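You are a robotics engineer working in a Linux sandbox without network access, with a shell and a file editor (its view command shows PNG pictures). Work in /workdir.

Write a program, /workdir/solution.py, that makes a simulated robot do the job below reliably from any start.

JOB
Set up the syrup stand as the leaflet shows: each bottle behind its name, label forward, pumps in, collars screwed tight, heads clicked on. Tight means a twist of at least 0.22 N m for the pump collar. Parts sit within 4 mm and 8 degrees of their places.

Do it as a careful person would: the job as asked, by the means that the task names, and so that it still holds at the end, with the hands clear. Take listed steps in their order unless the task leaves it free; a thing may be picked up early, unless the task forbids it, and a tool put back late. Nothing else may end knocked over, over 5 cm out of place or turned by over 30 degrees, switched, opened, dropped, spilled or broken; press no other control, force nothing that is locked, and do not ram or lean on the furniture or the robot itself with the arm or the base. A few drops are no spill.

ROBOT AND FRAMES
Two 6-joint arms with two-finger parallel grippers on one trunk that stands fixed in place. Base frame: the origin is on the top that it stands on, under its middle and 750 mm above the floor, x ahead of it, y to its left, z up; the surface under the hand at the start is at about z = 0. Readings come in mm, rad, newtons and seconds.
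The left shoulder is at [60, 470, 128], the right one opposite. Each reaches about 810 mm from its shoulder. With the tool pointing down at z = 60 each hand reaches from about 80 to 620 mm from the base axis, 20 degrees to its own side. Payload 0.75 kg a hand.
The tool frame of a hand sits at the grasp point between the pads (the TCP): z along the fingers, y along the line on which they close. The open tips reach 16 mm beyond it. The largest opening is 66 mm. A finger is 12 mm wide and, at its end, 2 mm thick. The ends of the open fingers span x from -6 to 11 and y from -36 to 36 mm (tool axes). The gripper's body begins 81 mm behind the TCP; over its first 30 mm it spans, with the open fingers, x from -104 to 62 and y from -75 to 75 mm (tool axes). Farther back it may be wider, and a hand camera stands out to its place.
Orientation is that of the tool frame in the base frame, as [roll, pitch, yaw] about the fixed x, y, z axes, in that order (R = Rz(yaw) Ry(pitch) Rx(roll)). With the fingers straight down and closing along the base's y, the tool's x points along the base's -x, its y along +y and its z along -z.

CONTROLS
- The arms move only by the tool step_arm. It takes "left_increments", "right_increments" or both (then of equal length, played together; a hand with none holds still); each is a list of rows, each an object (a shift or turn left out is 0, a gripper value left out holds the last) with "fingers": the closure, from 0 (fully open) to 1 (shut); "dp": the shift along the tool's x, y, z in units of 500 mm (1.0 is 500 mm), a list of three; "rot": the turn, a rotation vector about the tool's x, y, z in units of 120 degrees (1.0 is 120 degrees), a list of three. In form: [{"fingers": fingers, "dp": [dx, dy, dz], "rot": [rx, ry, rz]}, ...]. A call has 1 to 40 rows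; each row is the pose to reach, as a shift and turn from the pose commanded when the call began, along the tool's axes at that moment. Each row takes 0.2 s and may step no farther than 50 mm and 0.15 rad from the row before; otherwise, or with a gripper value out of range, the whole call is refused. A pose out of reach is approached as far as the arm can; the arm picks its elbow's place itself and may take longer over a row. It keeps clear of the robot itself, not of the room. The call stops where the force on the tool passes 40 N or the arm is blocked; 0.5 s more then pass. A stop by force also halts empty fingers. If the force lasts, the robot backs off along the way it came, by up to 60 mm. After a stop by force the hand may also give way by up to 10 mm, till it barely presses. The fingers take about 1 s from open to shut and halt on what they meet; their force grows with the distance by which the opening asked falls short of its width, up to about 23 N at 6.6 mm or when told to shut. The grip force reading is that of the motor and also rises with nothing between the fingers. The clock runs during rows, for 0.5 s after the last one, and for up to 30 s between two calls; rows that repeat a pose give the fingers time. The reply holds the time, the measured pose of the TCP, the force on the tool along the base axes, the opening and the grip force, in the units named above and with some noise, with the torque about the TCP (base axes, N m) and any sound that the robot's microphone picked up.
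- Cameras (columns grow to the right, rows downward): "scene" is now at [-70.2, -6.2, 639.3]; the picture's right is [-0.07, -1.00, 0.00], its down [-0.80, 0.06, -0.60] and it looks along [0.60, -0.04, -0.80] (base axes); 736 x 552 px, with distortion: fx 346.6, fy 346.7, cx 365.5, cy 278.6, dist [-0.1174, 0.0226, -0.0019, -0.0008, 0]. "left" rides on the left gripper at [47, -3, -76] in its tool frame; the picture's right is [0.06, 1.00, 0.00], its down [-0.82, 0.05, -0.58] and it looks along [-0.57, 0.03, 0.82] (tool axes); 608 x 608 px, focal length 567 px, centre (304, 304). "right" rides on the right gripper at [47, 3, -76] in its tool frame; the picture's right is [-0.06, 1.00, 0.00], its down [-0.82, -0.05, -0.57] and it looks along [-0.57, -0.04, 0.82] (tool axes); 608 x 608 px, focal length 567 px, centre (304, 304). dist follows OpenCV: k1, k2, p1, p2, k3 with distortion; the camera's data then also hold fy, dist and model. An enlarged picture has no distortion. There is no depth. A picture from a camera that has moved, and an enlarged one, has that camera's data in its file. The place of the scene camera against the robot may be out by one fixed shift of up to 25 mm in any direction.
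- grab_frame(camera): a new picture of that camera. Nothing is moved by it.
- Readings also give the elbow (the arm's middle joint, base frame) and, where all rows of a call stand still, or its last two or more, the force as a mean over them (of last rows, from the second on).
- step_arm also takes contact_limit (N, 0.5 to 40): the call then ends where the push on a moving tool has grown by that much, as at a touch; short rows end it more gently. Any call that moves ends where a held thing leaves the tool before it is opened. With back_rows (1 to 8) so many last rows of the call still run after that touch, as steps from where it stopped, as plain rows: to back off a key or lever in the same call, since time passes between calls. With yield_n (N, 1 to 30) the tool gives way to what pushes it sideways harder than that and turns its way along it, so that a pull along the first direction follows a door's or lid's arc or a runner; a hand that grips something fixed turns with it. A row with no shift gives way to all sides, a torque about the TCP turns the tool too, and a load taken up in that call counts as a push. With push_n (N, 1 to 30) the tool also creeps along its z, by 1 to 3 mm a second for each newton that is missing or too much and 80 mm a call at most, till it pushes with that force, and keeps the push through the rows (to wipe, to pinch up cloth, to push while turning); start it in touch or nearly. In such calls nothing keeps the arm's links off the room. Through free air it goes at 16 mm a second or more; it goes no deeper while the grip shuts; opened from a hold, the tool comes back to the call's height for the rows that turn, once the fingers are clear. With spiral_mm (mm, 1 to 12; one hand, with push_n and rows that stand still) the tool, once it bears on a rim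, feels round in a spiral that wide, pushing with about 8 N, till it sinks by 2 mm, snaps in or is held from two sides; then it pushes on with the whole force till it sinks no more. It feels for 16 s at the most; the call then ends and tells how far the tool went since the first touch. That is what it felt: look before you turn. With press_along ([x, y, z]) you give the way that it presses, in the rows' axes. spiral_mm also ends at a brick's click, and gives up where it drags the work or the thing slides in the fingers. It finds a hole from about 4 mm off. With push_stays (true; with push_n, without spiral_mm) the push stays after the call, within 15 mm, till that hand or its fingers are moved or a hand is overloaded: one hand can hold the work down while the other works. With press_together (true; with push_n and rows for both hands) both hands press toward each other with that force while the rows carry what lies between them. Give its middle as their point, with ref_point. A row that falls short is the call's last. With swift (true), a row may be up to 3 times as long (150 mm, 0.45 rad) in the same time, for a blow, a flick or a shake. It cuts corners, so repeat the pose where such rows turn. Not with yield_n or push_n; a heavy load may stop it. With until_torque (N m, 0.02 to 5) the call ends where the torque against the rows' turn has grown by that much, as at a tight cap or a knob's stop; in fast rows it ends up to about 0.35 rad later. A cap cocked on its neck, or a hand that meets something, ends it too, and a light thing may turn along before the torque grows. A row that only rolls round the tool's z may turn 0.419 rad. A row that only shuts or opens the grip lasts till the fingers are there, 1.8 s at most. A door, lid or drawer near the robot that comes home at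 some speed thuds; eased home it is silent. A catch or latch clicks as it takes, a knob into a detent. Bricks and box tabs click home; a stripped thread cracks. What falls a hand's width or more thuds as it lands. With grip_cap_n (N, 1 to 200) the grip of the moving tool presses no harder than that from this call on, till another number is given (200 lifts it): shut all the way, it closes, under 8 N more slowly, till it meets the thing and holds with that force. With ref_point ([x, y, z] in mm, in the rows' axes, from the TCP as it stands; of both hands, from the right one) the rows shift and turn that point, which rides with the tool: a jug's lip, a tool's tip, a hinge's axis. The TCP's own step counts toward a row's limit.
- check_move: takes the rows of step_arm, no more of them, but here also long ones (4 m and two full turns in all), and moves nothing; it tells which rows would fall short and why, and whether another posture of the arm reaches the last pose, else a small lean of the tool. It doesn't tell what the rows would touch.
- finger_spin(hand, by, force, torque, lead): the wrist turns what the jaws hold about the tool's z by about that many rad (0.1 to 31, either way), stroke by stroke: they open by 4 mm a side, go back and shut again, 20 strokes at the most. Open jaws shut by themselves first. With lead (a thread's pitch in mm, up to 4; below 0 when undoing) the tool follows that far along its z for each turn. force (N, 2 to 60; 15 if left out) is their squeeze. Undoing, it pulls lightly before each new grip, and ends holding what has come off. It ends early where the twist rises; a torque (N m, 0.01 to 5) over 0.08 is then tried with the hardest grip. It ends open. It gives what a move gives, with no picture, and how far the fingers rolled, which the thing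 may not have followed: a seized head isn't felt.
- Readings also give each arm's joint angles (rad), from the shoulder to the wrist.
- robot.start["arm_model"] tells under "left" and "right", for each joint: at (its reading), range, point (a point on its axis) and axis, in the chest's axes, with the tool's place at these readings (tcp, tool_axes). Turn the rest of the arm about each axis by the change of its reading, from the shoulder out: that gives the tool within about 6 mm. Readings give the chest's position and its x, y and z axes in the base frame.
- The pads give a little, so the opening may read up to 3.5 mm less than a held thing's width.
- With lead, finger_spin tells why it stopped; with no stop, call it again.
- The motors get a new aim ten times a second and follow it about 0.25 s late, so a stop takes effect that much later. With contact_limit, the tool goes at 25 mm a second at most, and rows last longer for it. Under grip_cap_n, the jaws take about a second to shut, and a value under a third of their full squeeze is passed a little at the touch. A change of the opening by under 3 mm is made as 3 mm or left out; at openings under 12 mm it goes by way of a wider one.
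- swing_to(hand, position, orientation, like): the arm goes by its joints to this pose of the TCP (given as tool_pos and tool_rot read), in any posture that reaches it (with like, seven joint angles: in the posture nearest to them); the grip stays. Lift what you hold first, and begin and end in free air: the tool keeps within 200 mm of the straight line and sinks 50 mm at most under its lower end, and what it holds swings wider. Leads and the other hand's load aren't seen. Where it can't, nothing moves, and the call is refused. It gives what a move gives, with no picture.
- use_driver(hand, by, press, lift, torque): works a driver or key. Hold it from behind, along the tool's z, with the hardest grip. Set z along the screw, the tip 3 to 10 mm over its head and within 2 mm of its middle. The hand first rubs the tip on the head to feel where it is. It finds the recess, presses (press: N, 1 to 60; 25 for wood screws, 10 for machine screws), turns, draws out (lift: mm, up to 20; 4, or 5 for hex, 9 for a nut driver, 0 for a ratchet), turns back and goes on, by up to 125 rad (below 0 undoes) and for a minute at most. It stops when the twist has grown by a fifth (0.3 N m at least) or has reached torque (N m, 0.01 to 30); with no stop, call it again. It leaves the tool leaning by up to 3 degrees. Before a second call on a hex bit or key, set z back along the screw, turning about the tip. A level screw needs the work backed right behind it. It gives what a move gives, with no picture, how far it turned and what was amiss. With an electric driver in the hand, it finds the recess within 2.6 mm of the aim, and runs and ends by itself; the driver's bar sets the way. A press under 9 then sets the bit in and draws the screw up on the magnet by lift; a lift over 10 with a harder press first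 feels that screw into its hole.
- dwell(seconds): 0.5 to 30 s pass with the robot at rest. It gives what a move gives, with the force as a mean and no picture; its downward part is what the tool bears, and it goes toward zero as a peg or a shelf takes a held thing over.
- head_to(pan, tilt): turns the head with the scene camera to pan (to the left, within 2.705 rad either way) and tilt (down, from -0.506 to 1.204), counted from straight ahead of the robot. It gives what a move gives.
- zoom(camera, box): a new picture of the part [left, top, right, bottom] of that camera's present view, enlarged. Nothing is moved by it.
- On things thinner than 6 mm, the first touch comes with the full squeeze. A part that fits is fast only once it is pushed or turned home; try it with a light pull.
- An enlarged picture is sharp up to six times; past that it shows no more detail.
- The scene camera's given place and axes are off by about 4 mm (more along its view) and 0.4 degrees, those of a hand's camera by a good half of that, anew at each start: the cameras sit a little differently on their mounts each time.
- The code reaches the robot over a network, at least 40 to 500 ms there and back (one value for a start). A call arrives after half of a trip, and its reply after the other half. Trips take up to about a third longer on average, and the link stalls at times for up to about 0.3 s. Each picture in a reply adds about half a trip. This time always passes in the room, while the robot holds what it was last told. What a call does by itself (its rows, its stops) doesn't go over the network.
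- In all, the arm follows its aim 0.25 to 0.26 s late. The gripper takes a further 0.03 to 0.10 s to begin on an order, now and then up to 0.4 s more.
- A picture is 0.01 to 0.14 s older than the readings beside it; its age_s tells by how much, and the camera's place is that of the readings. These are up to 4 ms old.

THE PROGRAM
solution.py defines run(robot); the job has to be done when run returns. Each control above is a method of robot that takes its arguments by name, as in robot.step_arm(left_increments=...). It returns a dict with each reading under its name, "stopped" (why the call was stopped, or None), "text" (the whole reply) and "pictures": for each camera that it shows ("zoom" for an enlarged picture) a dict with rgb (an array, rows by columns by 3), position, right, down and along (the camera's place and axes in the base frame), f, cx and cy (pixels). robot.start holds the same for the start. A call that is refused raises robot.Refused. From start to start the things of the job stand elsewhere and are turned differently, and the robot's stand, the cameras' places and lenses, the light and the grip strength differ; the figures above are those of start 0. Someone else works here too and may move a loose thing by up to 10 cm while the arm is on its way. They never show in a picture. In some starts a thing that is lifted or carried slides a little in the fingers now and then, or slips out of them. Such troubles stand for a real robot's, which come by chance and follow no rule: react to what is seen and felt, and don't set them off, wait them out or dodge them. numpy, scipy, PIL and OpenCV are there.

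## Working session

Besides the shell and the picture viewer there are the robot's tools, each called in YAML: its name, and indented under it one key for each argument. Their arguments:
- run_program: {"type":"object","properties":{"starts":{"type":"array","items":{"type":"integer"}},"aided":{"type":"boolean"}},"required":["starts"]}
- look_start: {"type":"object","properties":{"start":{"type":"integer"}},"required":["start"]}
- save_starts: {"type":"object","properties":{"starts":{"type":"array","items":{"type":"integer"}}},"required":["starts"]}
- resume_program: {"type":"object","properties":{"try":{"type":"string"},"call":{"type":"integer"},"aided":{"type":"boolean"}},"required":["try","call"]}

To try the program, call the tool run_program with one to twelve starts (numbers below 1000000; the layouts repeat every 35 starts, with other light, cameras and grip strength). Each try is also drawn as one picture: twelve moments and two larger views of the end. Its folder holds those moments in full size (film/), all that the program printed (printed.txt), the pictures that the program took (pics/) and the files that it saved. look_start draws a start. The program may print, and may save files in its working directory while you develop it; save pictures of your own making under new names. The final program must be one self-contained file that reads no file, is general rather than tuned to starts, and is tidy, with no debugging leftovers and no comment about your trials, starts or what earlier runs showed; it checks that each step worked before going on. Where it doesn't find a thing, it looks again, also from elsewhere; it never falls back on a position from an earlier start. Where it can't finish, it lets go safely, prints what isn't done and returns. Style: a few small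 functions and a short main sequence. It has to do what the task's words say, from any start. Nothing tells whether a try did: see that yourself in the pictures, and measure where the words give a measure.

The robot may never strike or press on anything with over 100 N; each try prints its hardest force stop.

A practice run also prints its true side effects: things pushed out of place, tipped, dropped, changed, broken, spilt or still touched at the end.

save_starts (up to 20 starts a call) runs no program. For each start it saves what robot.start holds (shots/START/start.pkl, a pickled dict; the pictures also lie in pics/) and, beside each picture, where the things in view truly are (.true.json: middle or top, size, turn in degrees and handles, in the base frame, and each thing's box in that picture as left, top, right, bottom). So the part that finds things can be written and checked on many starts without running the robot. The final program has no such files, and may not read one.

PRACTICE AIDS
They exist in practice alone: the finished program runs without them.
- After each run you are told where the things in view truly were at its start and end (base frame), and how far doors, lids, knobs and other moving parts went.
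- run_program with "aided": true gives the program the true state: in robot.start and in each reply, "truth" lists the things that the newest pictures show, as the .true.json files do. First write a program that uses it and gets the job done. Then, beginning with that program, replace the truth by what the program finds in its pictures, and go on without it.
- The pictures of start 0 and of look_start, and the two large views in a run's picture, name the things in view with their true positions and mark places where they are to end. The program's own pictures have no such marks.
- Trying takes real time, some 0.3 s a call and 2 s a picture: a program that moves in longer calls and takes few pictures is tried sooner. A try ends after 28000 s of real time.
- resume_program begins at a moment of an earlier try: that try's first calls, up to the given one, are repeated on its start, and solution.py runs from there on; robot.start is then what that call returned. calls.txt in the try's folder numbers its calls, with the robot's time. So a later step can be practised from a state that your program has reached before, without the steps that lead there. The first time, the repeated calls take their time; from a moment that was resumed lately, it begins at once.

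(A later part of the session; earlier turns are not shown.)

```bash
cd /workdir; cat src/c_fit.py src/d_arm.py
```

```text
# ---------------------------------------------------------------- fitting shapes to pictures

def sample(image, uv):
    return cv2.remap(image, np.float32(uv), None, cv2.INTER_LINEAR)


class View:
    """An undistorted picture with its camera and its edge maps."""

    def __init__(self, picture):
        self.rgb, self.f = picture["rgb"], picture["f"]
        self.centre = np.array([picture["cx"], picture["cy"]]) - 0.5
        axes = np.array([picture["right"], picture["down"], picture["along"]]).T
        self.pose = frame(picture["position"], Rotation.from_matrix(axes).as_matrix())
        level = np.log(cv2.GaussianBlur(np.float32(self.rgb), (0, 0), 0.8) + 15)
        self.gx, self.gy = cv2.Sobel(level, -1, 1, 0) / 8, cv2.Sobel(level, -1, 0, 1) / 8
        self.fingers, self.blockers, self.maps = [], [], {}

    def pixels(self, Q):
        """Pixels of points given in the camera's frame."""
        return Q[..., :2] / np.maximum(Q[..., 2:], 1) * self.f + self.centre

    def shows(self, Q):
        """Which points, given in the camera's frame, are in the picture and not hidden."""
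        uv = self.pixels(Q)
        ok = (uv > 3).all(-1) & (uv < np.array(self.rgb.shape[1::-1]) - 4).all(-1) & (Q[..., 2] > 20)
        for shape, T in self.fingers + self.blockers:
            M = inv(T) @ self.pose
            ok[ok] = ~shape.hides(apply(M, Q[ok]), M[:3, 3])
        return ok

    def colours(self, T, P):
        """Colours (0..1) at the points P of a thing that stands at T."""
        return sample(self.rgb, self.pixels(apply(inv(self.pose) @ T, P))[None])[0] / np.float32(255)

    def tint(self, T, P):
        """Hue and saturation at those points."""
        return cv2.cvtColor(np.median(self.colours(T, P), 0)[None, None], cv2.COLOR_RGB2HSV)[0, 0, :2]

    def edges(self, blur):
        """Edge strength (0..255) for eight directions, widened by `blur` pixels."""
        if blur not in self.maps:
            if blur:
                disc = cv2.getStructuringElement(cv2.MORPH_ELLIPSE, (blur | 1, blur | 1))
                maps = [cv2.GaussianBlur(cv2.dilate(m, disc), (0, 0), 0.6 * blur) for m in self.edges(0)]
            else:
                g = [np.sqrt(np.square(self.gx * np.cos(a) + self.gy * np.sin(a)).mean(2))
                     for a in np.arange(8) * np.pi / 8]
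                maps = [255 - 255 / (1 + np.square(np.maximum(g[k] - g[k - 4], 0) / 0.02)) for k in range(8)]
            self.maps[blur] = np.uint8(maps)
            self.maps[blur][:, [0, -1]] = self.maps[blur][:, :, [0, -1]] = 0
        return self.maps[blur]

    def edge_at(self, blur, u, v, normal):
        maps = self.edges(blur)
        way = np.round(np.arctan2(normal[..., 1], normal[..., 0]) * 8 / np.pi).astype(int) % 8
        return maps[way, (v + 0.5).astype(int).clip(0, maps.shape[1] - 1),
                    (u + 0.5).astype(int).clip(0, maps.shape[2] - 1)] / np.float32(255)

    def outline(self, shape, M):
        """Indices of the edge points that show of a shape that stands at M in the camera's frame."""
        i = shape.outline(inv(M)[:3, 3])
        return i[self.shows(apply(M, shape.points[i]))]

    def trace(self, shape, M, i):
        """Pixels and normals of some edge points of a shape that stands at M in the camera's frame."""
        uv = self.pixels(apply(M, shape.points[i]))
        t = self.pixels(apply(M, shape.points[i] + shape.along[i])) - uv
        return uv, t[:, ::-1] * [1, -1] / (norm(t, axis=1, keepdims=True) + 1e-9)


def linearise(shape, view, to_camera, x, root):
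    """The outline's pixels, their normals, their change with the whitened unknowns, and their weights."""
    M = to_camera(x)
    i = view.outline(shape, M)
    uv, normal = view.trace(shape, M, i)
    moved = [view.pixels(apply(to_camera(x + 1e-3 * column), shape.points[i])) for column in root.T]
    return uv, normal, (np.stack(moved, -1) - uv[..., None]) * 1e3, shape.weight[i]


def search(view, uv, normal, J, weight, z0, blurs, size=1500):
    """Coarse-to-fine random search for the step that lays the outline on edges."""
    rng, n = np.random.default_rng(0), len(z0)
    tries = np.vstack([np.zeros(n), 1.2 * rng.normal(size=(3 * size, n)) - z0])
    motion = np.einsum("nia,nib->ab", J, J) / len(J)
    for blur in blurs:
        u, v = (uv[:, k, None] + J[:, k] @ tries.T for k in (0, 1))
        score = weight @ view.edge_at(blur, u, v, normal[:, None]) / weight.sum() - 0.004 * np.square(tries + z0).sum(1)
        best = tries[np.argsort(-score)[:size // 15]]
        jitter = np.linalg.cholesky(inv(4 * np.eye(n) + motion * min(n, 6) / max(blur, 1) ** 2))
        tries = np.vstack([best, np.repeat(best, 14, 0) + rng.normal(size=(14 * len(best), n)) @ jitter.T])
    return best[0]


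def snap(view, uv, normal, J, weight, z0, reach):
    """Robust least-squares step onto the nearest edges; also its information and the outline's support."""
    s = np.linspace(-reach, reach, 33)
    at = uv[:, None] + s[:, None] * normal[:, None]
    g = np.square(sample(view.gx, at) * normal[:, None, :1] + sample(view.gy, at) * normal[:, None, 1:]).mean(2)
    strength = ((g > np.roll(g, 1, 1)) & (g >= np.roll(g, -1, 1)) & (np.abs(s) < reach)) * g / (g + 0.015 ** 2)
    j = (strength * np.exp(-2 * (s / reach) ** 2)).argmax(1)
    found, A, z = weight * strength[np.arange(len(j)), j], np.einsum("ni,nia->na", normal, J), np.zeros(len(z0))
    for _ in range(6):
        miss = s[j] - A @ z
        w = found / (1 + (4 * miss / reach) ** 2) / 1.5 ** 2
        info = A.T @ (A * w[:, None]) + np.eye(len(z))
        z = np.linalg.solve(info, A.T @ (w * s[j]) - z0)
    return z, info, found[np.abs(miss) < 0.6 * reach].sum() / weight.sum()


def fit(shape, view, to_camera, x0, spread):
    """Unknowns near x0 for which `to_camera(x)` lays the shape on the view; their spread; the support (0..1)."""
    root, z, rough = np.linalg.cholesky(spread), np.zeros(len(x0)), ((9, 9, 5, 5), (3, 3, 0, 0))
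    for stage in (*rough, 4, 3, 2.5, 2):
        outline = linearise(shape, view, to_camera, x0 + root @ z, root)
        if outline[3].sum() < 10:
            return x0, spread, 0.0
        if stage in rough:
            z += search(view, *outline, z, stage)
        else:
            step, info, support = snap(view, *outline, z, stage)
            z += step
    return x0 + root @ z, root @ inv(info) @ root.T, support


def best_turn(shape, view, pose):
    """The turn about its own axis that lays the most of a shape's outline on edges; small turns are favoured."""
    def evidence(yaw):
        M = inv(view.pose) @ pose @ upright(yaw=yaw)
        i = view.outline(shape, M)
        uv, normal = view.trace(shape, M, i)
        return shape.weight[i] @ (view.edge_at(3, *uv.T, normal) - 0.5) - min(0.12 * abs(yaw), 7)
    return max(range(-180, 180, 6), key=evidence)


def scan(shape, view, spots, yaws, step):
    """Rows (score, x, y, z, yaw) that tell how well the shape, stood on each spot, lies on the view's edges."""
    rows, to_camera, tiles = [np.zeros((0, 5))], inv(view.pose), spots // (25 * step)
    for tile in np.unique(tiles, axis=0):
        here = spots[(tiles == tile).all(1)]
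        middle = here.mean(0)
        shifts = np.float32((here - middle) @ view.pose[:3, :3])
        blur, scores = int(np.clip(step * view.f / apply(to_camera, middle)[2], 3, 15)) | 1, []
        for yaw in yaws:
            M = to_camera @ upright(*middle, yaw)
            i = shape.outline(inv(M)[:3, 3])
            u, v = view.pixels(np.float32(apply(M, shape.points[i])) + shifts[:, None]).T
            scores.append(np.average(view.edge_at(blur, u, v, view.trace(shape, M, i)[1][:, None]), 0, shape.weight[i]))
        rows.append(np.c_[np.max(scores, 0), here, np.take(yaws, np.argmax(scores, 0))])
    return np.vstack(rows)


# ---------------------------------------------------------------- arms

UPPER_ARM, ELBOW_OFFSET, FOREARM, WRIST = 305.94, 0.1974, 300.0, 199.7
JOINT_RANGE = np.array([[-3.0, -1.75, -1.0, -2.9, 0.25, -2.95], [3.0, 1.18, 3.05, 2.9, 2.15, 2.95]])
SAG, DEAD_BAND = np.array([0, 15, 6, 0, 1, 0]) / 1000, np.array([2.5, 10, 6, 2, 2, 2]) / 1000


class Arm:
    """One arm, moved in true poses: its readings are corrected by `error`, which is found by eye."""

    def __init__(self, robot, name):
        self.robot, self.name = robot, name
        self.shoulder = np.add(robot.start["arm_model"][name]["point"][1], robot.start["chest position"])
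        # joint offsets, camera mount, arm base
        self.error = np.zeros(18)
        self.spread = spread_of([1.5, 1, 1, 4, 2, 1.5], [2] * 3, [0.3] * 3, [12, 12, 3], [0.3] * 3)
        self.way = np.zeros(6)  # the direction in which each joint last went
        self.friction = 5.0     # the most that `bears` has read in free air
        self.load = self.held = None    # the part in the hand and its pose there
        self.origin = self.goal = None  # where that was taken and where it is to go
        self.read(robot.start)
        self.mount = inv(self.forward(self.q)) @ View(robot.start["pictures"][name]).pose

    def forward(self, q):
        """Tool poses as read, for joint angles."""
        waist, upper, fore = q[..., 0], q[..., 1] + ELBOW_OFFSET, q[..., 1] + q[..., 2]
        out, up = (UPPER_ARM * f(upper) + FOREARM * f(fore) for f in (np.sin, np.cos))
        wrist = self.shoulder + np.stack([out * np.cos(waist), out * np.sin(waist), up], -1)
        turn = Rotation.from_euler("ZY", np.stack([waist, fore], -1)) * Rotation.from_euler("ZYZ", q[..., 3:])
        return frame(wrist, turn.as_matrix()) @ upright(z=WRIST)

    def inverse(self, T):
        """Joint angles for tool poses as read."""
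        x, y, z = (T[..., :3, 3] - WRIST * T[..., :3, 2] - self.shoulder).T
        cosine = (x * x + y * y + z * z - UPPER_ARM ** 2 - FOREARM ** 2) / (2 * UPPER_ARM * FOREARM)
        waist, bend = np.arctan2(y, x), np.arccos(np.clip(cosine, -1, 1))
        upper = np.arctan2(np.hypot(x, y), z) - np.arctan2(FOREARM * np.sin(bend), UPPER_ARM + FOREARM * np.cos(bend))
        forearm = Rotation.from_euler("ZY", np.stack([waist, upper + bend], -1))
        wrist = (forearm.inv() * Rotation.from_matrix(T[..., :3, :3])).as_euler("ZYZ")
        return np.concatenate([np.stack([waist, upper - ELBOW_OFFSET, bend + ELBOW_OFFSET], -1), wrist], -1)

    def base(self, error):
        return frame(self.shoulder) @ nudge(error[12:]) @ frame(-self.shoulder)

    def tool(self):
        return self.base(self.error) @ self.forward(self.q + np.radians(self.error[:6]))

    def camera(self, q, error):
        return self.base(error) @ self.forward(q + np.radians(error[:6])) @ self.mount @ nudge(error[6:12])

    def joints(self, T):
        """Joint readings at which the tool truly is at T."""
        return self.inverse(inv(self.base(self.error)) @ T) - np.radians(self.error[:6])

    def room(self, T):
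        """How far the joints are from their ends (rad), and the wrist from the end of its reach (170 mm)."""
        q = self.joints(T)
        reach = (UPPER_ARM + FOREARM) * np.cos((q[..., 2] - ELBOW_OFFSET) / 2)
        return np.minimum(np.minimum(q - JOINT_RANGE[0], JOINT_RANGE[1] - q).min(-1), (600 - reach) / 170)

    def aimed(self, T, point, up=0):
        """Tool poses, shifted level till the camera sees a point that many degrees above the picture's middle."""
        camera = T @ self.mount @ nudge([0, 0, 0, up, 0, 0])
        eye, ray = camera[..., :3, 3], camera[..., :3, 2]
        return frame(point - eye - ray * (point[2] - eye[..., 2:]) / ray[..., 2:]) @ T

    def bearing(self, T):
        """The direction from the shoulder to a pose."""
        return np.degrees(np.arctan2(*(T[:3, 3] - self.shoulder)[1::-1]))

    def line(self, poses, step=30):
        """Poses, one a row, on straight lines through the given ones, easing in and out."""
        marks = []
        for T in poses:
            yaw, *lean = Rotation.from_matrix((T @ DOWN)[:3, :3]).as_euler("ZYX", degrees=True)
            marks.append(np.r_[T[:3, 3], self.bearing(T) + wrap(yaw - self.bearing(T)), lean])
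        rows = []
        for a, b in zip(marks, marks[1:]):
            size = max(norm((b - a)[:3]) / step, np.abs(b - a)[3:].sum() / 5.5)
            n = int(size + min(size, 2)) + 1
            speed = np.minimum(np.minimum(np.arange(n), np.arange(n)[::-1]) + 1, 3)
            rows += list(a + np.outer(speed.cumsum() / speed.sum(), b - a))
        rows = np.array(rows)
        return frame(rows[:, :3], Rotation.from_euler("ZYX", rows[:, 3:], degrees=True).as_matrix()) @ DOWN

    def read(self, reply):
        value = lambda key: np.array(reply[f"{self.name}_{key}"], float)
        self.q = self.inverse(frame(value("tool_pos"), Rotation.from_euler("xyz", value("tool_rot")).as_matrix()))
        self.opening, self.twist = float(value("opening")), -value("moment") @ self.tool()[:3, 2]
        # the upward force on the tool, taken from the shoulder's torque, which friction blurs least
        (*out, up), (*level, vertical) = self.tool()[:3, 3] - self.shoulder, value("ft_force")
        self.bears = vertical - up * np.dot(level, out) / np.dot(out, out)
        return reply

    def rows(self, path):
        """Rows that lead through true poses; a joint that turns round is led across its dead band."""
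        way, mark = self.way, self.q
        aims = [mark - SAG + way * DEAD_BAND]
        for q in self.joints(path):
            moved = np.abs(q - mark) > 0.002
            way, mark = np.where(moved, np.sign(q - mark), way), np.where(moved, q, mark)
            aims.append(q - SAG + way * DEAD_BAND)
        aims = self.forward(np.array(aims))
        return [{"dp": (D[:3, 3] / 500).tolist(), "rot": (rotvec(D) / np.radians(120)).tolist()}
                for D in inv(aims[0]) @ aims[1:]], way

    def play(self, rows, **options):
        return self.read(self.robot.step_arm(**{self.name + "_increments": rows}, **options))

    def follow(self, path, **options):
        if self.room(path).min() < -0.15:
            raise Trouble(f"the {self.name} arm cannot reach")
        for part in np.array_split(path, len(path) // 39 + 1):
            rows, self.way = self.rows(part)
            reply = self.play(rows + rows[-1:], **options)
            if reply["stopped"]:
                break
        return reply

    def move(self, T, step=30, **options):
        return self.follow(self.line([self.tool(), T], step), **options)

    def settle(self, T):
        """Correct the tool's pose till the readings say that it is at T."""
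        for _ in range(3):
            if max(norm((T - self.tool())[:3, 3] * [1, 1, 0.6]), 60 * norm(rotvec(inv(T) @ self.tool()))) > 1.3:
                self.move(T, 10)

    def creep(self, T, step, force=2.5):
        """Go on to T in short moves till the tool bears `force` or something snaps; tells whether it did snap."""
        way, miss = (T - self.tool())[:3, 3], 0
        for left in np.linspace(1, 0, int(norm(way) / step) + 2)[1:]:
            aim = frame(-left * way) @ T
            reply = self.move(aim + 0.35 * miss, 10)
            miss, snapped = self.tool() - aim, "snap" in reply["text"]
            if snapped or reply["stopped"] or self.bears > self.friction + force:
                break
        if self.bears > self.friction + 1:
            self.move(frame(way / norm(way) * (self.friction - self.bears) / 2.5) @ self.tool(), 10)
        return snapped

    def grip(self, opening, **options):
        """Set the fingers' opening; 0 shuts them on what is between."""
        return self.play([{"fingers": float(np.clip(1 - opening / 66, 0, 1))}] * 2, **options)

    def roll(self, by, **options):
        """Turn the hand about its own axis (rad)."""
        n = int(abs(by) / 0.4) + 1
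        return self.play([{"rot": [0, 0, np.degrees(by) * (k + 1) / n / 120]} for k in range(n)], **options)

    def holds(self, kind):
        return abs(self.opening - kind.width) < 4

    def fingers(self):
        return [(shape, self.tool() @ upright(y=side * self.opening / 2)) for side, shape in FINGERS.items()]

    def look(self):
        view = View(self.robot.grab_frame(camera=self.name)["pictures"][self.name])
        self.q = self.inverse(view.pose @ inv(self.mount))
        view.pose, view.fingers = self.camera(self.q, self.error), self.fingers()
        if self.load:
            self.load.pose = self.tool() @ self.held
        return view
```

```bash
cd /workdir; cat src/e_cell.py
```

```text
# ---------------------------------------------------------------- knowing where things are

FIXED = 0.01  # the spread of what is not to be fitted


class Eyes:
    """What is on the table, in a frame whose heights count from the stand's foot."""

    def __init__(self, robot):
        self.robot, self.arms = robot, [Arm(robot, "left"), Arm(robot, "right")]
        self.things, self.slots, self.mistaken = [], [], []
        self.sunk, self.scene, self.stand, self.rack = 0, None, None, None

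    def others(self, *skip):
        """Shapes and poses of everything known but `skip`, the robot's own feet included."""
        feet = [(ARM_BASE.shape, arm.base(arm.error) @ upright(*arm.shoulder[:2])) for arm in self.arms]
        return feet + [(MAST.shape, upright())] + [(t.kind.shape, t.pose) for t in self.things if t not in skip]

    def placed(self):
        return [part for slot in self.slots for part in slot.parts]

    def loose(self, kind):
        return [t for t in self.things if t.kind is kind and t not in self.placed()]

    def missing(self, kind):
        return 3 - sum(t.kind is kind for t in self.things)

    def forget(self, thing):
        """Give up a part that is not where it was thought to be, if it is one that can stray."""
        if thing.kind is HEAD or (thing.kind is not PUMP and thing not in self.placed()):
            for things in (self.things, *(slot.parts for slot in self.slots)):
                things[:] = [t for t in things if t is not thing]
            self.mistaken.append(thing)

    def seat(self, slot, height=0):
        """A pose over a pocket's floor, with x towards the name plate."""
        return self.stand.pose @ upright(0, slot.y, 10 + height, 180)

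    def zoom(self, corners):
        """An enlarged scene picture that takes in the given points."""
        uv = self.scene.pixels(apply(inv(self.scene.pose), corners))
        limits = np.r_[uv.min(0).clip(0), np.minimum(uv.max(0), self.scene.rgb.shape[1::-1])]
        view = View(self.robot.zoom(camera="scene", box=[int(x) for x in limits])["pictures"]["zoom"])
        view.pose, view.fingers = raised(view.pose, -self.sunk), self.arms[0].fingers() + self.arms[1].fingers()
        return view

    def overview(self):
        return self.zoom(box(0, 650, -520, 400, 0, 270))

    def close_up(self, thing):
        points = thing.kind.shape.sparse
        return self.zoom(apply(thing.pose, box(*np.c_[points.min(0) - 22, points.max(0) + 22].ravel())))

    def locate(self, view, thing, sigmas, axes=None):
        """The pose near the thing's own that matches the view best, and its support; a spout is sought all round.

        The sigmas are of shifts and of turns about its grip, along its own axes or the given ones."""
        view.blockers, kind = self.others(thing), thing.kind
        spread = spread_of(sigmas[:5], sigmas[5] if len(kind.yaws) > 1 else FIXED)

        def match(pose):
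            pivot = frame(apply(pose, [0, 0, kind.grip]), (pose if axes is None else axes)[:3, :3])
            moved = lambda x: pivot @ nudge(x) @ inv(pivot) @ pose
            x, _, support = fit(kind.shape, view, lambda x: inv(view.pose) @ moved(x), np.zeros(6), spread)
            return moved(x), support

        pose, support = match(thing.pose)
        turn = best_turn(kind.shape, view, pose) if kind is HEAD else 0
        return match(pose @ upright(yaw=turn)) if turn else (pose, support)

    def in_sight(self, view, thing, points):
        view.blockers = self.others(thing)
        return view.shows(apply(inv(view.pose) @ thing.pose, points)).mean() > 0.7

    def gaps(self, points, *skip):
        """How far each point is from the nearest thing."""
        return np.min([shape.distance(apply(inv(T), points)) for shape, T in self.others(*skip)], 0)

    def find(self, kind, views, count):
        """Add the best matches for things of a kind that stand on the table, `count` at the most."""
        found, top = [], [0, 0, 0.75 * kind.shape.sparse[:, 2].max()]
        for view in views:
            view.blockers, spots = self.others(), grid(*[(*side, kind.step) for side in kind.area], (1,))
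            spots = spots[view.shows(apply(inv(view.pose), spots + top))]
            rows = scan(kind.shape, view, spots[self.gaps(spots + top) > kind.width / 3], kind.yaws, kind.step)
            for score, *spot, yaw in rows[np.argsort(-rows[:, 0])][:400]:
                if score < kind.sure - 0.1:
                    break
                view.blockers, thing = self.others(), Thing(kind, upright(*spot, yaw))
                if all(apart(t.pose, thing.pose) > 25 + kind.width for t in found) \
                        and all(apart(t.pose, thing.pose) > 12 for t in self.mistaken if t.kind is kind) \
                        and view.shows(apply(inv(view.pose), [np.add(spot, top)]))[0]:
                    thing.pose, support = self.locate(view, thing, (kind.step, kind.step, 1.5, FIXED, FIXED, 4))
                    thing.quality = (score + support) / 2 * self.colour_fits(view, thing)
                    found.append(thing)
                    if thing.quality > kind.sure:
                        self.things.append(thing)
        best = sorted((t for t in found if t in self.things), key=lambda t: -t.quality)[:count]
        self.things = [t for t in self.things if t not in found] + best
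        return best

    @staticmethod
    def colour_fits(view, thing):
        """Note a bottle's hue; a collar has to be golden."""
        if thing.kind is BOTTLE:
            thing.hue = view.tint(thing.pose, box(-20, 20, -20, 20, 101, 101) + box(-23, 23, -18, 18, 99, 99))[0]
        if thing.kind is COLLAR:
            hue, saturation = view.tint(thing.pose, lathe((11, 18), (14, 16), n=12))
            return 28 < hue < 85 and saturation > 0.22
        return True

    def read_faces(self, view, bottle):
        """Note for each face that shows whether it has the label's rows: band, pale strip, name, pale field."""
        pose, support = self.locate(view, bottle, (3, 3, 1.5, FIXED, FIXED, 3))
        for yaw in range(0, 360, 90):
            eye = apply(inv(pose @ upright(yaw=yaw)), view.pose[:3, 3]) - (25, 0, 60)
            points = apply(upright(yaw=yaw), [(25, y, z + dz) for z in (82, 77, 70, 52) for dz in range(-4, 5)
                                              for y in range(-14, 15)])
            if support > BOTTLE.least and eye[0] > 0.2 * norm(eye) and self.in_sight(view, bottle, points):
                colours = view.colours(pose, points).reshape(4, 9, -1, 3).mean(2)
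                band, strip, name, paper = np.log(colours.min(2) + 0.04)
                pale = np.minimum(strip, paper)
                bottle.faces[yaw] = np.minimum(pale - name, (pale - band) / 3).max() > 0.1

    def find_furniture(self):
        """Find the stand, which sets the heights and names the slots, the rack with its pumps, and the leaflet."""
        self.robot.head_to(pan=0, tilt=1.05)
        self.scene = View(self.robot.grab_frame(camera="scene")["pictures"]["scene"])
        whole = self.overview()
        if not self.find(STAND, [whole], 1):
            raise Trouble("the stand is not to be seen")
        self.stand = self.things[-1]
        close = self.close_up(self.stand)
        pose, _ = self.locate(close, self.stand, (5, 5, 12, FIXED, FIXED, 1))
        self.slots = [Slot(y, close.tint(pose, grid((-42, -41), (y + 23, y + 30), (14, 24)))[0]) for y in (-85, 0, 85)]
        self.sunk = pose[2, 3]
        self.stand.pose = raised(pose, -self.sunk)
        for view in (whole, self.scene):
            view.pose = raised(view.pose, -self.sunk)
        self.find(LEAFLET, [whole], 1)
        if not self.find(RACK, [whole], 1):
            raise Trouble("the rack is not to be seen")
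        self.rack = self.things[-1]
        self.things += [Thing(PUMP, self.rack.pose @ upright(0, y, 124)) for y in (-55, 0, 55)]

    def track(self, carrier):
        """Follow the stand or the rack, with what it carries, if it has been shifted; tells whether it has."""
        load = self.placed() if carrier is self.stand else [t for t in self.loose(PUMP) if t.pose[2, 3] < 130]
        pose, support = self.locate(self.close_up(carrier), carrier, (4, 4, FIXED, FIXED, FIXED, 1.5))
        if support < 0.55:
            known, self.things = self.things, [t for t in self.things if t not in (carrier, *load)]
            found = self.find(carrier.kind, [self.overview()], 1)
            self.things, pose = known, (*found, carrier)[0].pose
        shift = pose @ inv(carrier.pose)
        if max(apart(shift @ end, end) for end in (carrier.pose @ upright(y=y) for y in (-85, 85))) < 2:
            return False
        for thing in (carrier, *load):
            thing.pose = shift @ thing.pose
        return True

    def find_parts(self):
        """Forget the loose parts that have gone from their places and look for all that are missing."""
        views = [self.zoom(box(*TABLE[0], *side, 0, 140)) for side in ((-70, TABLE[1][1]), (TABLE[1][0], -40))]
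        for kind in (BOTTLE, COLLAR, HEAD):
            for thing in self.loose(kind):
                supports = [self.locate(view, thing, (2, 2, 2, FIXED, FIXED, 2))[1] for view in views
                            if thing.pose[2, 3] < 20 and self.in_sight(view, thing, kind.shape.sparse)]
                if max(supports, default=1) < 0.62:
                    self.things.remove(thing)
        for kind in (BOTTLE, COLLAR, HEAD):
            if self.missing(kind):
                self.find(kind, views, self.missing(kind))


# ---------------------------------------------------------------- planning moves

CRUISE, HOVER, BLOCKED = 215, 45, 1e4  # the hand's least height under way; its distance for a last look; a cost
TILTS, YAWS = np.array([0, 10, -10, 20, -20, 30, -30, 45]), np.arange(0, 360, 15)


def grasps(kind):
    """Tool poses in a part's frame, by tilt and yaw: as the fingers come, as they hold, and a penalty.

    Fingers that come at a head askew push its spout aside as they shut."""
    yaws, skew = YAWS, 0 * YAWS
    if kind is HEAD:
        skew = np.tile(np.arange(-60, 61, 10), 2)
        yaws = skew + np.repeat([0, 180], 13)
    come, hold = (np.array([[hand_pose([0, 0, kind.grip], yaw, tilt) @ upright(z=-8 - abs(tilt) / 15) for yaw in row]
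                            for tilt in TILTS]) for row in (yaws, yaws - skew + skew.clip(-40, 40)))
    return come, hold, 0.8 * np.abs(TILTS)[:, None] + np.maximum(np.abs(skew) - 25, 0)


class Cell(Eyes):
    """The two arms among the things."""

    def cost(self, arm, poses, opening, skip=(), loaded=False, margin=22, least_gap=-2, least_room=0.04):
        """A penalty for each tool pose that comes near a thing, the table or the end of the arm's reach."""
        balls = hand_balls(opening)
        if loaded:
            balls = np.vstack([balls, np.pad(apply(arm.held, arm.load.kind.shape.sparse), ((0, 0), (0, 1)))])
        P = apply(poses, balls[:, :3])
        gaps = np.minimum(self.gaps(P, arm.load, *skip), np.where(balls[:, 3] > 15, P[..., 2], np.inf))
        gap = (gaps - balls[:, 3]).min(1)
        room = arm.room(poses)
        return (np.maximum(margin - gap, 0) ** 3 / 80 + np.square(np.maximum(0.35 - room, 0)) * 500
                + BLOCKED * ((gap < least_gap) | (room < least_room)))

    def site_cost(self, arm, kind, site, G):
        """The penalty for taking or leaving a part at `site` with each of the grasps G."""
        T = (site @ G).reshape(-1, 4, 4)
        own = [t for t in self.things if t.kind.grip and apart(t.pose, site) < 15]
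        back = T @ upright(z=-HOVER)
        poses = (T, (T + back) / 2, back, raised(T, 30), raised(T, kind.stages[0]), at_least(back, 120),
                 at_least(back, 165), at_least(back, CRUISE))
        return np.max([self.cost(arm, P, kind.opening, own) for P in poses], 0).reshape(G.shape[:-2])

    def plan(self, thing, start, goal):
        """Cost, arm and grasp (as the fingers come, as they hold) for one hand to bring a part from start to goal."""
        options, (come, hold, penalty) = [], grasps(thing.kind)
        if thing.kind is HEAD and goal[2, 3] > 0:  # it is held and seen best from above
            penalty = penalty + np.square(TILTS)[:, None] / 20
        for arm in self.arms:
            if max(apart(site, frame(arm.shoulder)) for site in (start, goal)) < 750:
                leave = self.site_cost(arm, thing.kind, goal, hold)
                if len(thing.kind.yaws) == 1:
                    leave = leave.min(1, keepdims=True)
                else:  # a long roll of the wrist is awkward, the more so with the hand tilted
                    rolls = [arm.joints((site @ hold).reshape(-1, 4, 4))[:, 5] for site in (start, goal)]
                    leave += np.square(np.subtract(*rolls)).reshape(leave.shape) * (0.5 + np.abs(TILTS)[:, None] / 15)
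                total = self.site_cost(arm, thing.kind, start, come) + leave + penalty
                for other, grasp in thing.tried:
                    total += 120 * (other is arm) * np.exp(-np.square(come - grasp)[..., :3, :3].sum((2, 3)) / 0.4)
                best = np.unravel_index(total.argmin(), total.shape)
                options.append((total[best], arm, come[best], hold[best]))
        return min(options, key=lambda option: option[0], default=(2 * BLOCKED, None, None, None))

    def free_sites(self, thing, *near):
        """Some poses in which a part could stand free on the table, near the given ones."""
        spots = grid((130, 431, 20), (-160, 161, 20), (10, 11))
        spots = spots[self.gaps(spots, thing) > 55]
        spots = sorted(spots, key=lambda p: max(norm(p - site[:3, 3]) for site in near))[:9:2]
        return [upright(x, y, 0, yaw) for x, y, _ in spots for yaw in (180, 270, 90)[:len(thing.kind.yaws)]]

    def halfway(self, thing, goal):
        """Cost and pose of the best free place on the table for taking a part anew."""
        sites = self.free_sites(thing, thing.pose, goal)
        costs = [self.plan(thing, thing.pose, site)[0] + self.plan(thing, site, goal)[0] for site in sites]
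        return (min(costs), sites[np.argmin(costs)]) if sites else (BLOCKED, None)

    def route(self, arm, T):
        """The best path to T: up, across and down; if need be by way of one more point, and turning only there."""
        start, best = arm.tool(), (BLOCKED, None)
        floor = max(start[2, 3], T[2, 3]) if arm.load else CRUISE
        shifts = sorted(grid((-180, 181, 45), (-180, 181, 45)), key=norm)
        direct = arm.line([start, T])
        for on_the_spot, shift, z in product((0, 1), shifts, floor + np.array([0, 15, 45, 90, 150])):
            detour = (norm(shift) + z - floor) / 3 + 40 * on_the_spot
            if detour < best[0]:
                via = upright(*shift) @ direct[len(direct) // 2]
                vias = [frame(via[:3, 3], end[:3, :3]) for end in (start, T)] if on_the_spot else [via] * int(shift.any())
                path = arm.line([start, *at_least(np.array([start, *vias, T]), z), T])
                rising, sinking = ((apart(path, end) < 0.1) & (path[:, 2, 3] < z - 0.1) for end in (start, T))
                cost = self.cost(arm, path, arm.opening, loaded=bool(arm.load),
                                 least_gap=np.where(sinking, -6, 7), least_room=-0.11)
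                total = np.where(rising, np.minimum(cost, 200), cost).sum() + detour
                best = min(best, (total, path), key=lambda option: option[0])
        if best[1] is None:
            raise Trouble(f"there is no free way for the {arm.name} hand")
        return best[1]

    def park(self, *arms):
        for arm in arms or self.arms:
            T = hand_pose([320, np.sign(arm.shoulder[1]) * 480, 280], 0)
            if apart(arm.tool(), T) > 30 or arm.tool()[2, 3] < 250:
                arm.follow(self.route(arm, T))

    def travel(self, arm, T):
        self.park(*[other for other in self.arms if other is not arm])
        if arm.follow(self.route(arm, T))["stopped"] or norm((arm.tool() - T)[:3, 3]) > 20:
            raise Trouble(f"the {arm.name} hand was stopped on its way")
        arm.friction = np.clip(arm.bears, arm.friction, 9)

    def observe(self, point, yaw=None, tilt=0, arms=None):
        """Look at a point with a hand's camera, as nearly towards `yaw` as can be; None if no arm gets there."""
        options, turns = [], grid((-90, 91, 15), (-30, 46, 15))
        for arm in arms or self.arms:
            ahead = arm.bearing(frame(point)) if yaw is None else yaw
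            poses = arm.aimed(np.array([hand_pose([0, 0, CRUISE], ahead + turn, lean) for turn, lean in turns]), point)
            cost = self.cost(arm, poses, 66, margin=30) + 0.5 * np.abs(turns - (0, tilt)).sum(1)
            if yaw is None:
                rays = point + np.linspace(0, 0.6, 20)[:, None, None] * ((poses @ arm.mount)[:, :3, 3] - point)
                cost += 200 * (self.gaps(rays).min(0) < 5)
            options.append((cost.min(), arm, poses[cost.argmin()]))
        cost, arm, T = min(options, key=lambda option: option[0])
        if cost < BLOCKED:
            self.travel(arm, T)
            return arm.look()

    def calibrate(self, arm):
        """Learn how far the arm's readings are off from views of the stand, the best match first."""
        def match(view, q):
            view.blockers = self.others(self.stand)
            return fit(STAND.shape, view, lambda error: inv(arm.camera(q, error)) @ self.stand.pose,
                       arm.error, arm.spread + spread_of([0.03] * 6, [0] * 12))

        side, views = np.sign(arm.shoulder[1]), []
        for turn, tilt, along in ((0, 0, 40), (65, 0, 0), (20, 15, 60), (-45, 30, 40), (-25, -15, 0), (-110, 0, 60)):
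            point = apply(self.stand.pose, [0, side * along, 20])
            if view := self.observe(point, arm.bearing(self.stand.pose) + side * turn, tilt, [arm]):
                views.append((view, arm.q))
        for used in range(max(len(views), 3)):
            matches = [match(*view) for view in views]
            supports = [support for _, _, support in matches]
            if max(supports, default=0) > 0.6:
                arm.error, arm.spread, _ = matches[np.argmax(supports)]
                del views[np.argmax(supports)]
            elif used < 3:
                raise Trouble(f"the {arm.name} hand's camera does not make out the stand")

    def survey(self):
        self.park()
        self.track(self.stand)
        if self.loose(PUMP):
            self.track(self.rack)
        self.find_parts()

    def comb(self, kind):
        """Look for missing parts with the hands' cameras, first where the scene camera does not see."""
        spots = grid(*[(*side, 20) for side in kind.area], (10, 11))
        spots, self.scene.blockers = spots[self.gaps(spots) > 15], self.others()
        worth = np.where(self.scene.shows(apply(inv(self.scene.pose), spots)), 1.0, 10)
        worth /= 200 + norm(spots - (self.stand if kind is BOTTLE else self.rack).pose[:3, 3], axis=1)
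        near = norm(spots[:, None] - spots, axis=2) < 60
        while self.missing(kind) and worth.any():
            best = np.argmax((near @ worth) * (worth > 0))
            worth[near[best]] = 0
            if view := self.observe(spots[best]):
                self.find(kind, [view], self.missing(kind))
                worth[view.shows(apply(inv(view.pose), spots[:, None] + box(-15, 15, -15, 15, 0, 0))).all(1)] = 0

    def seek(self, kind):
        """The loose parts of a kind."""
        if self.missing(kind) and kind is not PUMP:
            self.comb(kind)
        if not self.loose(kind):
            self.mistaken = []
            raise Trouble(f"no {kind.name} is to be found")
        return self.loose(kind)
```

```bash
cd /workdir; cat src/f_job.py
```

```text
# ---------------------------------------------------------------- handling

def sight(cell, arm, thing, sigmas):
    """Correct a thing's pose by a look from the hand, if need be by a second one from farther off."""
    pose, support = cell.locate(arm.look(), thing, sigmas)
    if support < thing.kind.least:
        arm.move(arm.tool() @ upright(z=-20), 10)
        pose, support = cell.locate(arm.look(), thing, sigmas)
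    if support < thing.kind.least:
        cell.forget(thing)
        raise Trouble(f"a {thing.kind.name} is not where it should be")
    thing.pose = pose


def refit(cell, arm, view, near, far):
    """Correct how the hand holds its part: by a little, or by more if that matches the view clearly better."""
    little, more = (cell.locate(view, arm.load, sigmas, arm.tool()) for sigmas in (near, far))
    pose, support = more if more[1] > little[1] + 0.05 else little
    if support > 0.45:
        arm.load.pose, arm.held = pose, inv(arm.tool()) @ pose


def check_grip(arm):
    if not arm.holds(arm.load.kind):
        raise Trouble(f"a {arm.load.kind.name} has slipped from the fingers")


def gauge(cell, arm):
    """Check that the hand still holds its part and measure how, since it may have slid; gives the picture."""
    check_grip(arm)
    view = arm.look()
    if arm.load.kind is BOTTLE:  # its foot is out of the hand camera's sight
        refit(cell, arm, cell.close_up(arm.load), (1.5, 1.5, 1.5, 1, 1.5, 1.5), (3, 1.5, 4, 1, 6, 3))
        refit(cell, arm, view, (1.5, 1, 1.5, 0.3, 0.3, 1), (4, 1.5, 5, 0.3, 0.3, 2))
    else:
        refit(cell, arm, view, (1.5, 1, 1.5, 1, 1, 2), (4, 1.5, 5, 1.5 if arm.load.kind is PUMP else 4, 7, 5))
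    return view


def close_in(cell, arm, thing, grasp):
    """From just above, bring the open fingers round a thing."""
    arm.move(thing.pose @ grasp @ upright(z=-27), 10)
    arm.creep(thing.pose @ grasp, 10)
    if (inv(arm.tool()) @ thing.pose @ grasp)[2, 3] > 6:
        raise Trouble(f"the fingers met something on their way to a {thing.kind.name}")
    sight(cell, arm, thing, (1.5, 1.5, 1, FIXED, FIXED, 2))
    arm.settle(thing.pose @ grasp)


def approach(cell, thing, goal):
    """Bring the hand that suits a part and its goal over the part; gives the arm and the grasp."""
    for _ in range(3):
        cost, arm, come, hold = cell.plan(thing, thing.pose, goal)
        if cost > BLOCKED:
            break
        expected, lean = thing.pose, FIXED if thing.pose[2, 3] < 150 else 3
        arm.grip(thing.kind.opening, grip_cap_n=200)
        thing.tried.append((arm, come))
        cell.travel(arm, thing.pose @ come @ upright(z=-HOVER))
        sight(cell, arm, thing, (4, 4, 2, lean, lean, 4))
        if abs(yaw_of(inv(expected) @ thing.pose)) < 12:
            return arm, come, hold
        thing.tried.pop()
    raise Trouble(f"a {thing.kind.name} is out of reach")


def pick(cell, thing, goal):
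    """Lift a part in a grasp that suits its goal; gives the arm."""
    arm, come, hold = approach(cell, thing, goal)
    close_in(cell, arm, thing, come)
    held, origin = inv(arm.tool()) @ thing.pose @ come @ inv(hold), thing.pose
    arm.grip(0)
    if not arm.holds(thing.kind):
        raise Trouble(f"the fingers missed a {thing.kind.name}")
    arm.load, arm.origin, arm.goal = thing, origin, goal
    arm.held = upright(y=-apply(held, [0, 0, thing.kind.grip])[1]) @ held
    arm.move(raised(arm.tool(), thing.kind.stages[0]), 15)
    gauge(cell, arm)
    arm.origin = upright(*origin[:3, 3], yaw_of(thing.pose))
    return arm


def take_aim(cell, arm, goal, base):
    """Carry the held part to near its goal and look at what it goes onto; gives the goal as it shows from there."""
    T = raised(goal, arm.load.kind.stages[0]) @ inv(arm.held)
    if base and arm.load.kind in (COLLAR, HEAD):  # the part would hide its base
        aside = arm.aimed(T, np.r_[goal[:2, 3], 165], 22)
        T = aside if cell.cost(arm, aside[None], arm.opening, loaded=True)[0] < 80 else T
    cell.travel(arm, T)
    if base and cell.track(cell.stand):
        raise Trouble("the stand has been shifted")
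    view = gauge(cell, arm)
    pose, support = cell.locate(view, base, (1.5, 1.5, 1, FIXED, FIXED, 0.3)) if base else (None, 0)
    return frame((pose - base.pose)[:3, 3]) @ goal if support > 0.68 else goal


def lower(cell, arm, goal, force):
    """Lower the held part towards its goal till the hand bears `force`; gives by how much it has stayed short."""
    high, low = arm.load.kind.stages
    over = lambda height: raised(goal, height) @ inv(arm.held)
    arm.move(over(high), 15)
    arm.move(over(low), 10)
    gauge(cell, arm)
    arm.settle(over(low))
    arm.creep(over(-4), np.clip(low / 10, 2.6, 10), force)
    gauge(cell, arm)
    return (arm.tool() - over(0))[2, 3]


def let_go(arm, kind):
    arm.grip(kind.opening, grip_cap_n=200)
    arm.move(arm.tool() @ upright(z=-HOVER), 15)


def place(cell, arm, goal, base=None):
    """Put the held part at `goal` and let go; `base` is the thing that it goes into or onto."""
    thing, kind = arm.load, arm.load.kind
    if len(kind.yaws) == 1:
        turns = np.array([upright(yaw=yaw) for yaw in YAWS])
        cost = cell.site_cost(arm, kind, goal, turns @ inv(arm.held))
        goal = goal @ turns[np.argmin(cost + 0.03 * np.abs(wrap(YAWS + yaw_of(goal) - yaw_of(thing.pose))))]
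    for force in (3, 5, 8):
        aim = take_aim(cell, arm, goal, base)
        short = lower(cell, arm, aim, force)
        if short < (kind.slack if base else 12):
            thing.pose, thing.tried, arm.load = aim, [], None
            arm.grip(kind.width + 7)
            let_go(arm, kind)
            return
        arm.move(raised(arm.tool(), max(kind.stages[0] - short, 10)), 15)
    raise Trouble(f"a {kind.name} does not go home")


def ease(cell, thing, goal, direct):
    """Set a part down elsewhere first if that makes its way much easier than `direct`."""
    if direct > 90:
        cost, site = cell.halfway(thing, goal)
        if cost + 50 < direct:
            place(cell, pick(cell, thing, site), site)


def put_on(cell, thing, slot):
    """Bring a part to its place in a slot and check that it sits there."""
    goal, base = cell.seat(slot, thing.kind.seat), (slot.parts or [cell.stand])[-1]
    if slot.parts:
        goal[:2, 3] = base.pose[:2, 3]
    if thing.kind is not PUMP:
        ease(cell, thing, goal, cell.plan(thing, thing.pose, goal)[0])
    arm = pick(cell, thing, goal)
    place(cell, arm, goal, base)
    sight(cell, arm, thing, (1.5, 1.5, thing.kind.slack / 3, 1.5, 1.5, 4))
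    if thing.pose[2, 3] > goal[2, 3] + 6:
        raise Trouble(f"a {thing.kind.name} does not sit right")
    thing.pose = upright(*thing.pose[:2, 3], goal[2, 3], yaw_of(thing.pose))
    slot.parts.append(thing)


def put_back(cell, arm):
    """Put the held part where it was taken from; if that fails, choose a free place for the next try."""
    try:
        place(cell, arm, arm.origin)
    except Trouble:
        if arm.load and arm.load.kind is not PUMP:
            cost = lambda site: cell.site_cost(arm, arm.load.kind, site, inv(arm.held)[None])[0]
            arm.origin = min(cell.free_sites(arm.load, arm.tool()), key=cost, default=arm.origin)
        raise


def recover(cell):
    """Put back what a hand still holds, and draw the hands clear."""
    for arm in cell.arms:
        if arm.load and not arm.holds(arm.load.kind):
            arm.load.pose = min(arm.origin, arm.goal, key=lambda site: apart(site, arm.tool()))
            arm.load = None
        if arm.load:
            put_back(cell, arm)
        elif arm.tool()[2, 3] < CRUISE:
            arm.grip(max(arm.opening + 12, 40) if arm.opening < 36 else arm.opening, grip_cap_n=200)
            arm.move(at_least(arm.tool(), CRUISE), 15)


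# ---------------------------------------------------------------- the steps of the leaflet

def turn_to_label(cell, bottle):
    """Look at a bottle's faces till it is clear which has the label; its x then points that way."""
    cell.read_faces(cell.close_up(bottle), bottle)
    for yaw in sorted(range(0, 360, 90), key=lambda yaw: -abs(wrap(yaw_of(bottle.pose) + yaw))):
        if not any(bottle.faces.values()) and len(bottle.faces) < 3 and yaw not in bottle.faces:
            if view := cell.observe(apply(bottle.pose, [0, 0, 70]), yaw_of(bottle.pose) + yaw + 180, 15):
                cell.read_faces(view, bottle)
    yaw = max(range(0, 360, 90), key=lambda yaw: bottle.faces.get(yaw, 0.5))
    bottle.pose = bottle.pose @ upright(yaw=yaw)
    bottle.faces = {(face - yaw) % 360: score for face, score in bottle.faces.items()}


def make_room(cell, slot):
    """Move out the small parts that will be hemmed in once a bottle stands in this slot."""
    for thing in cell.loose(COLLAR) + cell.loose(HEAD):
        if apart(thing.pose, cell.seat(slot)) < 150:
            goal = cell.seat(cell.slots[1], thing.kind.seat)
            now = cell.plan(thing, thing.pose, goal)[0]
            cell.things.append(Thing(BOTTLE, cell.seat(slot)))
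            later = cell.plan(thing, thing.pose, goal)[0]
            cell.things.pop()
            if later > now + 60:
                ease(cell, thing, goal, later)


def set_bottle(cell, slot):
    make_room(cell, slot)
    bottles, slots = cell.seek(BOTTLE), [s for s in cell.slots if not s.parts]
    pairs = linear_sum_assignment([[abs(wrap(s.hue - b.hue)) for b in bottles] for s in slots])
    bottle = {slots[i]: bottles[j] for i, j in zip(*pairs)}.get(slot)
    if not bottle:
        raise Trouble("a bottle is not to be found")
    turn_to_label(cell, bottle)
    put_on(cell, bottle, slot)
    cell.survey()
    bottle.faces = {}
    cell.read_faces(cell.close_up(bottle), bottle)
    if not bottle.faces.get(0, True):
        slot.parts.remove(bottle)
        raise Trouble("a label does not face forward")


def easiest(cell, kind, slot):
    """The loose part that lies on the slot already, or else the one that is easiest to bring there."""
    goal = cell.seat(slot, kind.seat)
    return min(cell.seek(kind), key=lambda t: (apart(t.pose, goal) > 30, cell.plan(t, t.pose, goal)[0]))


def set_pump(cell, slot):
    put_on(cell, easiest(cell, PUMP, slot), slot)


def set_collar(cell, slot):
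    put_on(cell, easiest(cell, COLLAR, slot), slot)


def tighten(arm):
    """Turn on in small steps with the full grip; tells whether the twist rose well over what is asked."""
    arm.roll(0.06)
    friction = arm.twist
    arm.grip(0, grip_cap_n=200)
    for _ in range(16):
        arm.roll(0.05)
        if arm.twist - friction > 0.33:
            return True
    return False


def come_over(cell, thing, grasp, height):
    """Bring the nearer hand over a part in the stand, facing away from its shoulder; gives the arm and the grasp."""
    arm = min(cell.arms, key=lambda arm: apart(thing.pose, arm.base(arm.error) @ frame(arm.shoulder)))
    grasp = upright(yaw=arm.bearing(thing.pose) - yaw_of(thing.pose)) @ grasp
    arm.grip(thing.kind.opening, grip_cap_n=200)
    cell.travel(arm, raised(thing.pose @ grasp, height))
    return arm, grasp


def screw(cell, slot):
    """Run a collar down stroke by stroke with a light grip, then tighten it."""
    collar, snug, straight = slot.parts[2], False, hand_pose([0, 0, COLLAR.grip + 8], 0)
    arm, grasp = come_over(cell, collar, straight, HOVER)
    sight(cell, arm, collar, (4, 4, 2, FIXED, FIXED, FIXED))
    close_in(cell, arm, collar, grasp)
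    for _ in range(9):
        arm.roll((-1 if snug else -2.7) - arm.q[5])
        sight(cell, arm, collar, (1.5, 1.5, 2.5, FIXED, FIXED, FIXED))
        arm.settle(upright(*collar.pose[:3, 3], yaw_of(arm.tool() @ DOWN)) @ straight)
        if snug and tighten(arm):
            break
        arm.grip(0, grip_cap_n=10)
        snug = bool(arm.roll(2.7 - arm.q[5], push_n=3, until_torque=0.1)["stopped"])
        arm.grip(COLLAR.opening)
    else:
        raise Trouble("a collar does not get tight")
    let_go(arm, COLLAR)
    sight(cell, arm, collar, (1.5, 1.5, 2.5, FIXED, FIXED, FIXED))
    if collar.pose[2, 3] - cell.seat(slot, TIGHT)[2, 3] > 3.5:
        raise Trouble("a collar is stuck before it is down")
    collar.pose[2, 3] = cell.seat(slot, TIGHT)[2, 3]


def set_head(cell, slot):
    put_on(cell, easiest(cell, HEAD, slot), slot)


def press(cell, arm, head, tips, home):
    """Press a head down with the flat ends of the fingers; tells whether it was heard to click, or is down."""
    T = upright(*head.pose[:2, 3], home[2, 3], yaw_of(head.pose)) @ tips
    arm.grip(15)
    arm.move(raised(T, 18), 10)
    arm.settle(raised(T, 18))
    snapped = arm.creep(raised(T, -19), 3.5, 27)
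    down = (arm.tool() - T)[2, 3] < -0.5
    arm.move(raised(T, 27), 12)
    arm.grip(HEAD.opening)
    head.pose, _ = cell.locate(arm.look(), head, (2, 2, 4, 3, 3, 4))
    return snapped or (down and head.pose[2, 3] < home[2, 3] + 2.5)


def turn_head(cell, head, by):
    """Turn a head on its stem, with a light grip."""
    turned = head.pose @ upright(yaw=by)
    arm, come, _ = approach(cell, head, turned)
    close_in(cell, arm, head, come)
    arm.grip(0, grip_cap_n=10)
    arm.move(head.pose @ upright(yaw=by) @ inv(head.pose) @ arm.tool(), 10)
    let_go(arm, HEAD)
    head.pose = turned


def click(cell, slot):
    """Click a head on, once it points forward."""
    head, home = slot.parts[3], cell.seat(slot, CLICKED)
    arm, tips = come_over(cell, head, hand_pose([0, 0, 38], 0), 22)
    sight(cell, arm, head, (2, 2, 2, 2, 2, 5))
    if abs(askew := yaw_of(inv(home) @ head.pose)) > 4:
        turn_head(cell, head, np.clip(-askew, -60, 60))
        raise Trouble("a head did not point forward")
    if not any(press(cell, arm, head, tips, home) for _ in range(3)):
        raise Trouble("a head does not click")


STEPS = {"bottle in": set_bottle, "pump in": set_pump, "collar on": set_collar, "collar tight": screw,
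         "head on": set_head, "head clicked": click}
FIRST_STEP = 0, 1, 2, 4, 6  # the step that puts on the first, the second, ... part


def work(cell):
    """Do each step for all three slots; after a mishap, clear up, look round and try again."""
    failures, upset = Counter(), False
    while (slot := min(cell.slots, key=lambda s: (s.done, -s.y if s.done else s.y))).done < len(STEPS):
        try:
            if upset:
                recover(cell)
                cell.survey()
            upset = False
            list(STEPS.values())[slot.done](cell, slot)
            slot.done += 1
        except (Trouble, cell.robot.Refused) as trouble:
            failures[slot, slot.done] += 1
            if failures[slot, slot.done] > 5:
                raise
            print(f"Trying again: {trouble}.")
            upset, slot.done = True, min(slot.done, FIRST_STEP[len(slot.parts)])


def run(robot):
    cell = Cell(robot)
    try:
        cell.park()
        cell.find_furniture()
        cell.find_parts()
        for arm in cell.arms:
            cell.calibrate(arm)
        cell.survey()
        work(cell)
    except (Trouble, robot.Refused) as trouble:
        print(f"Stopped: {trouble}. Not done:", [list(STEPS)[slot.done:] for slot in cell.slots])
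        for _ in range(3):
            with suppress(Trouble, robot.Refused):
                recover(cell)
    with suppress(Trouble, robot.Refused):
        cell.park()
```

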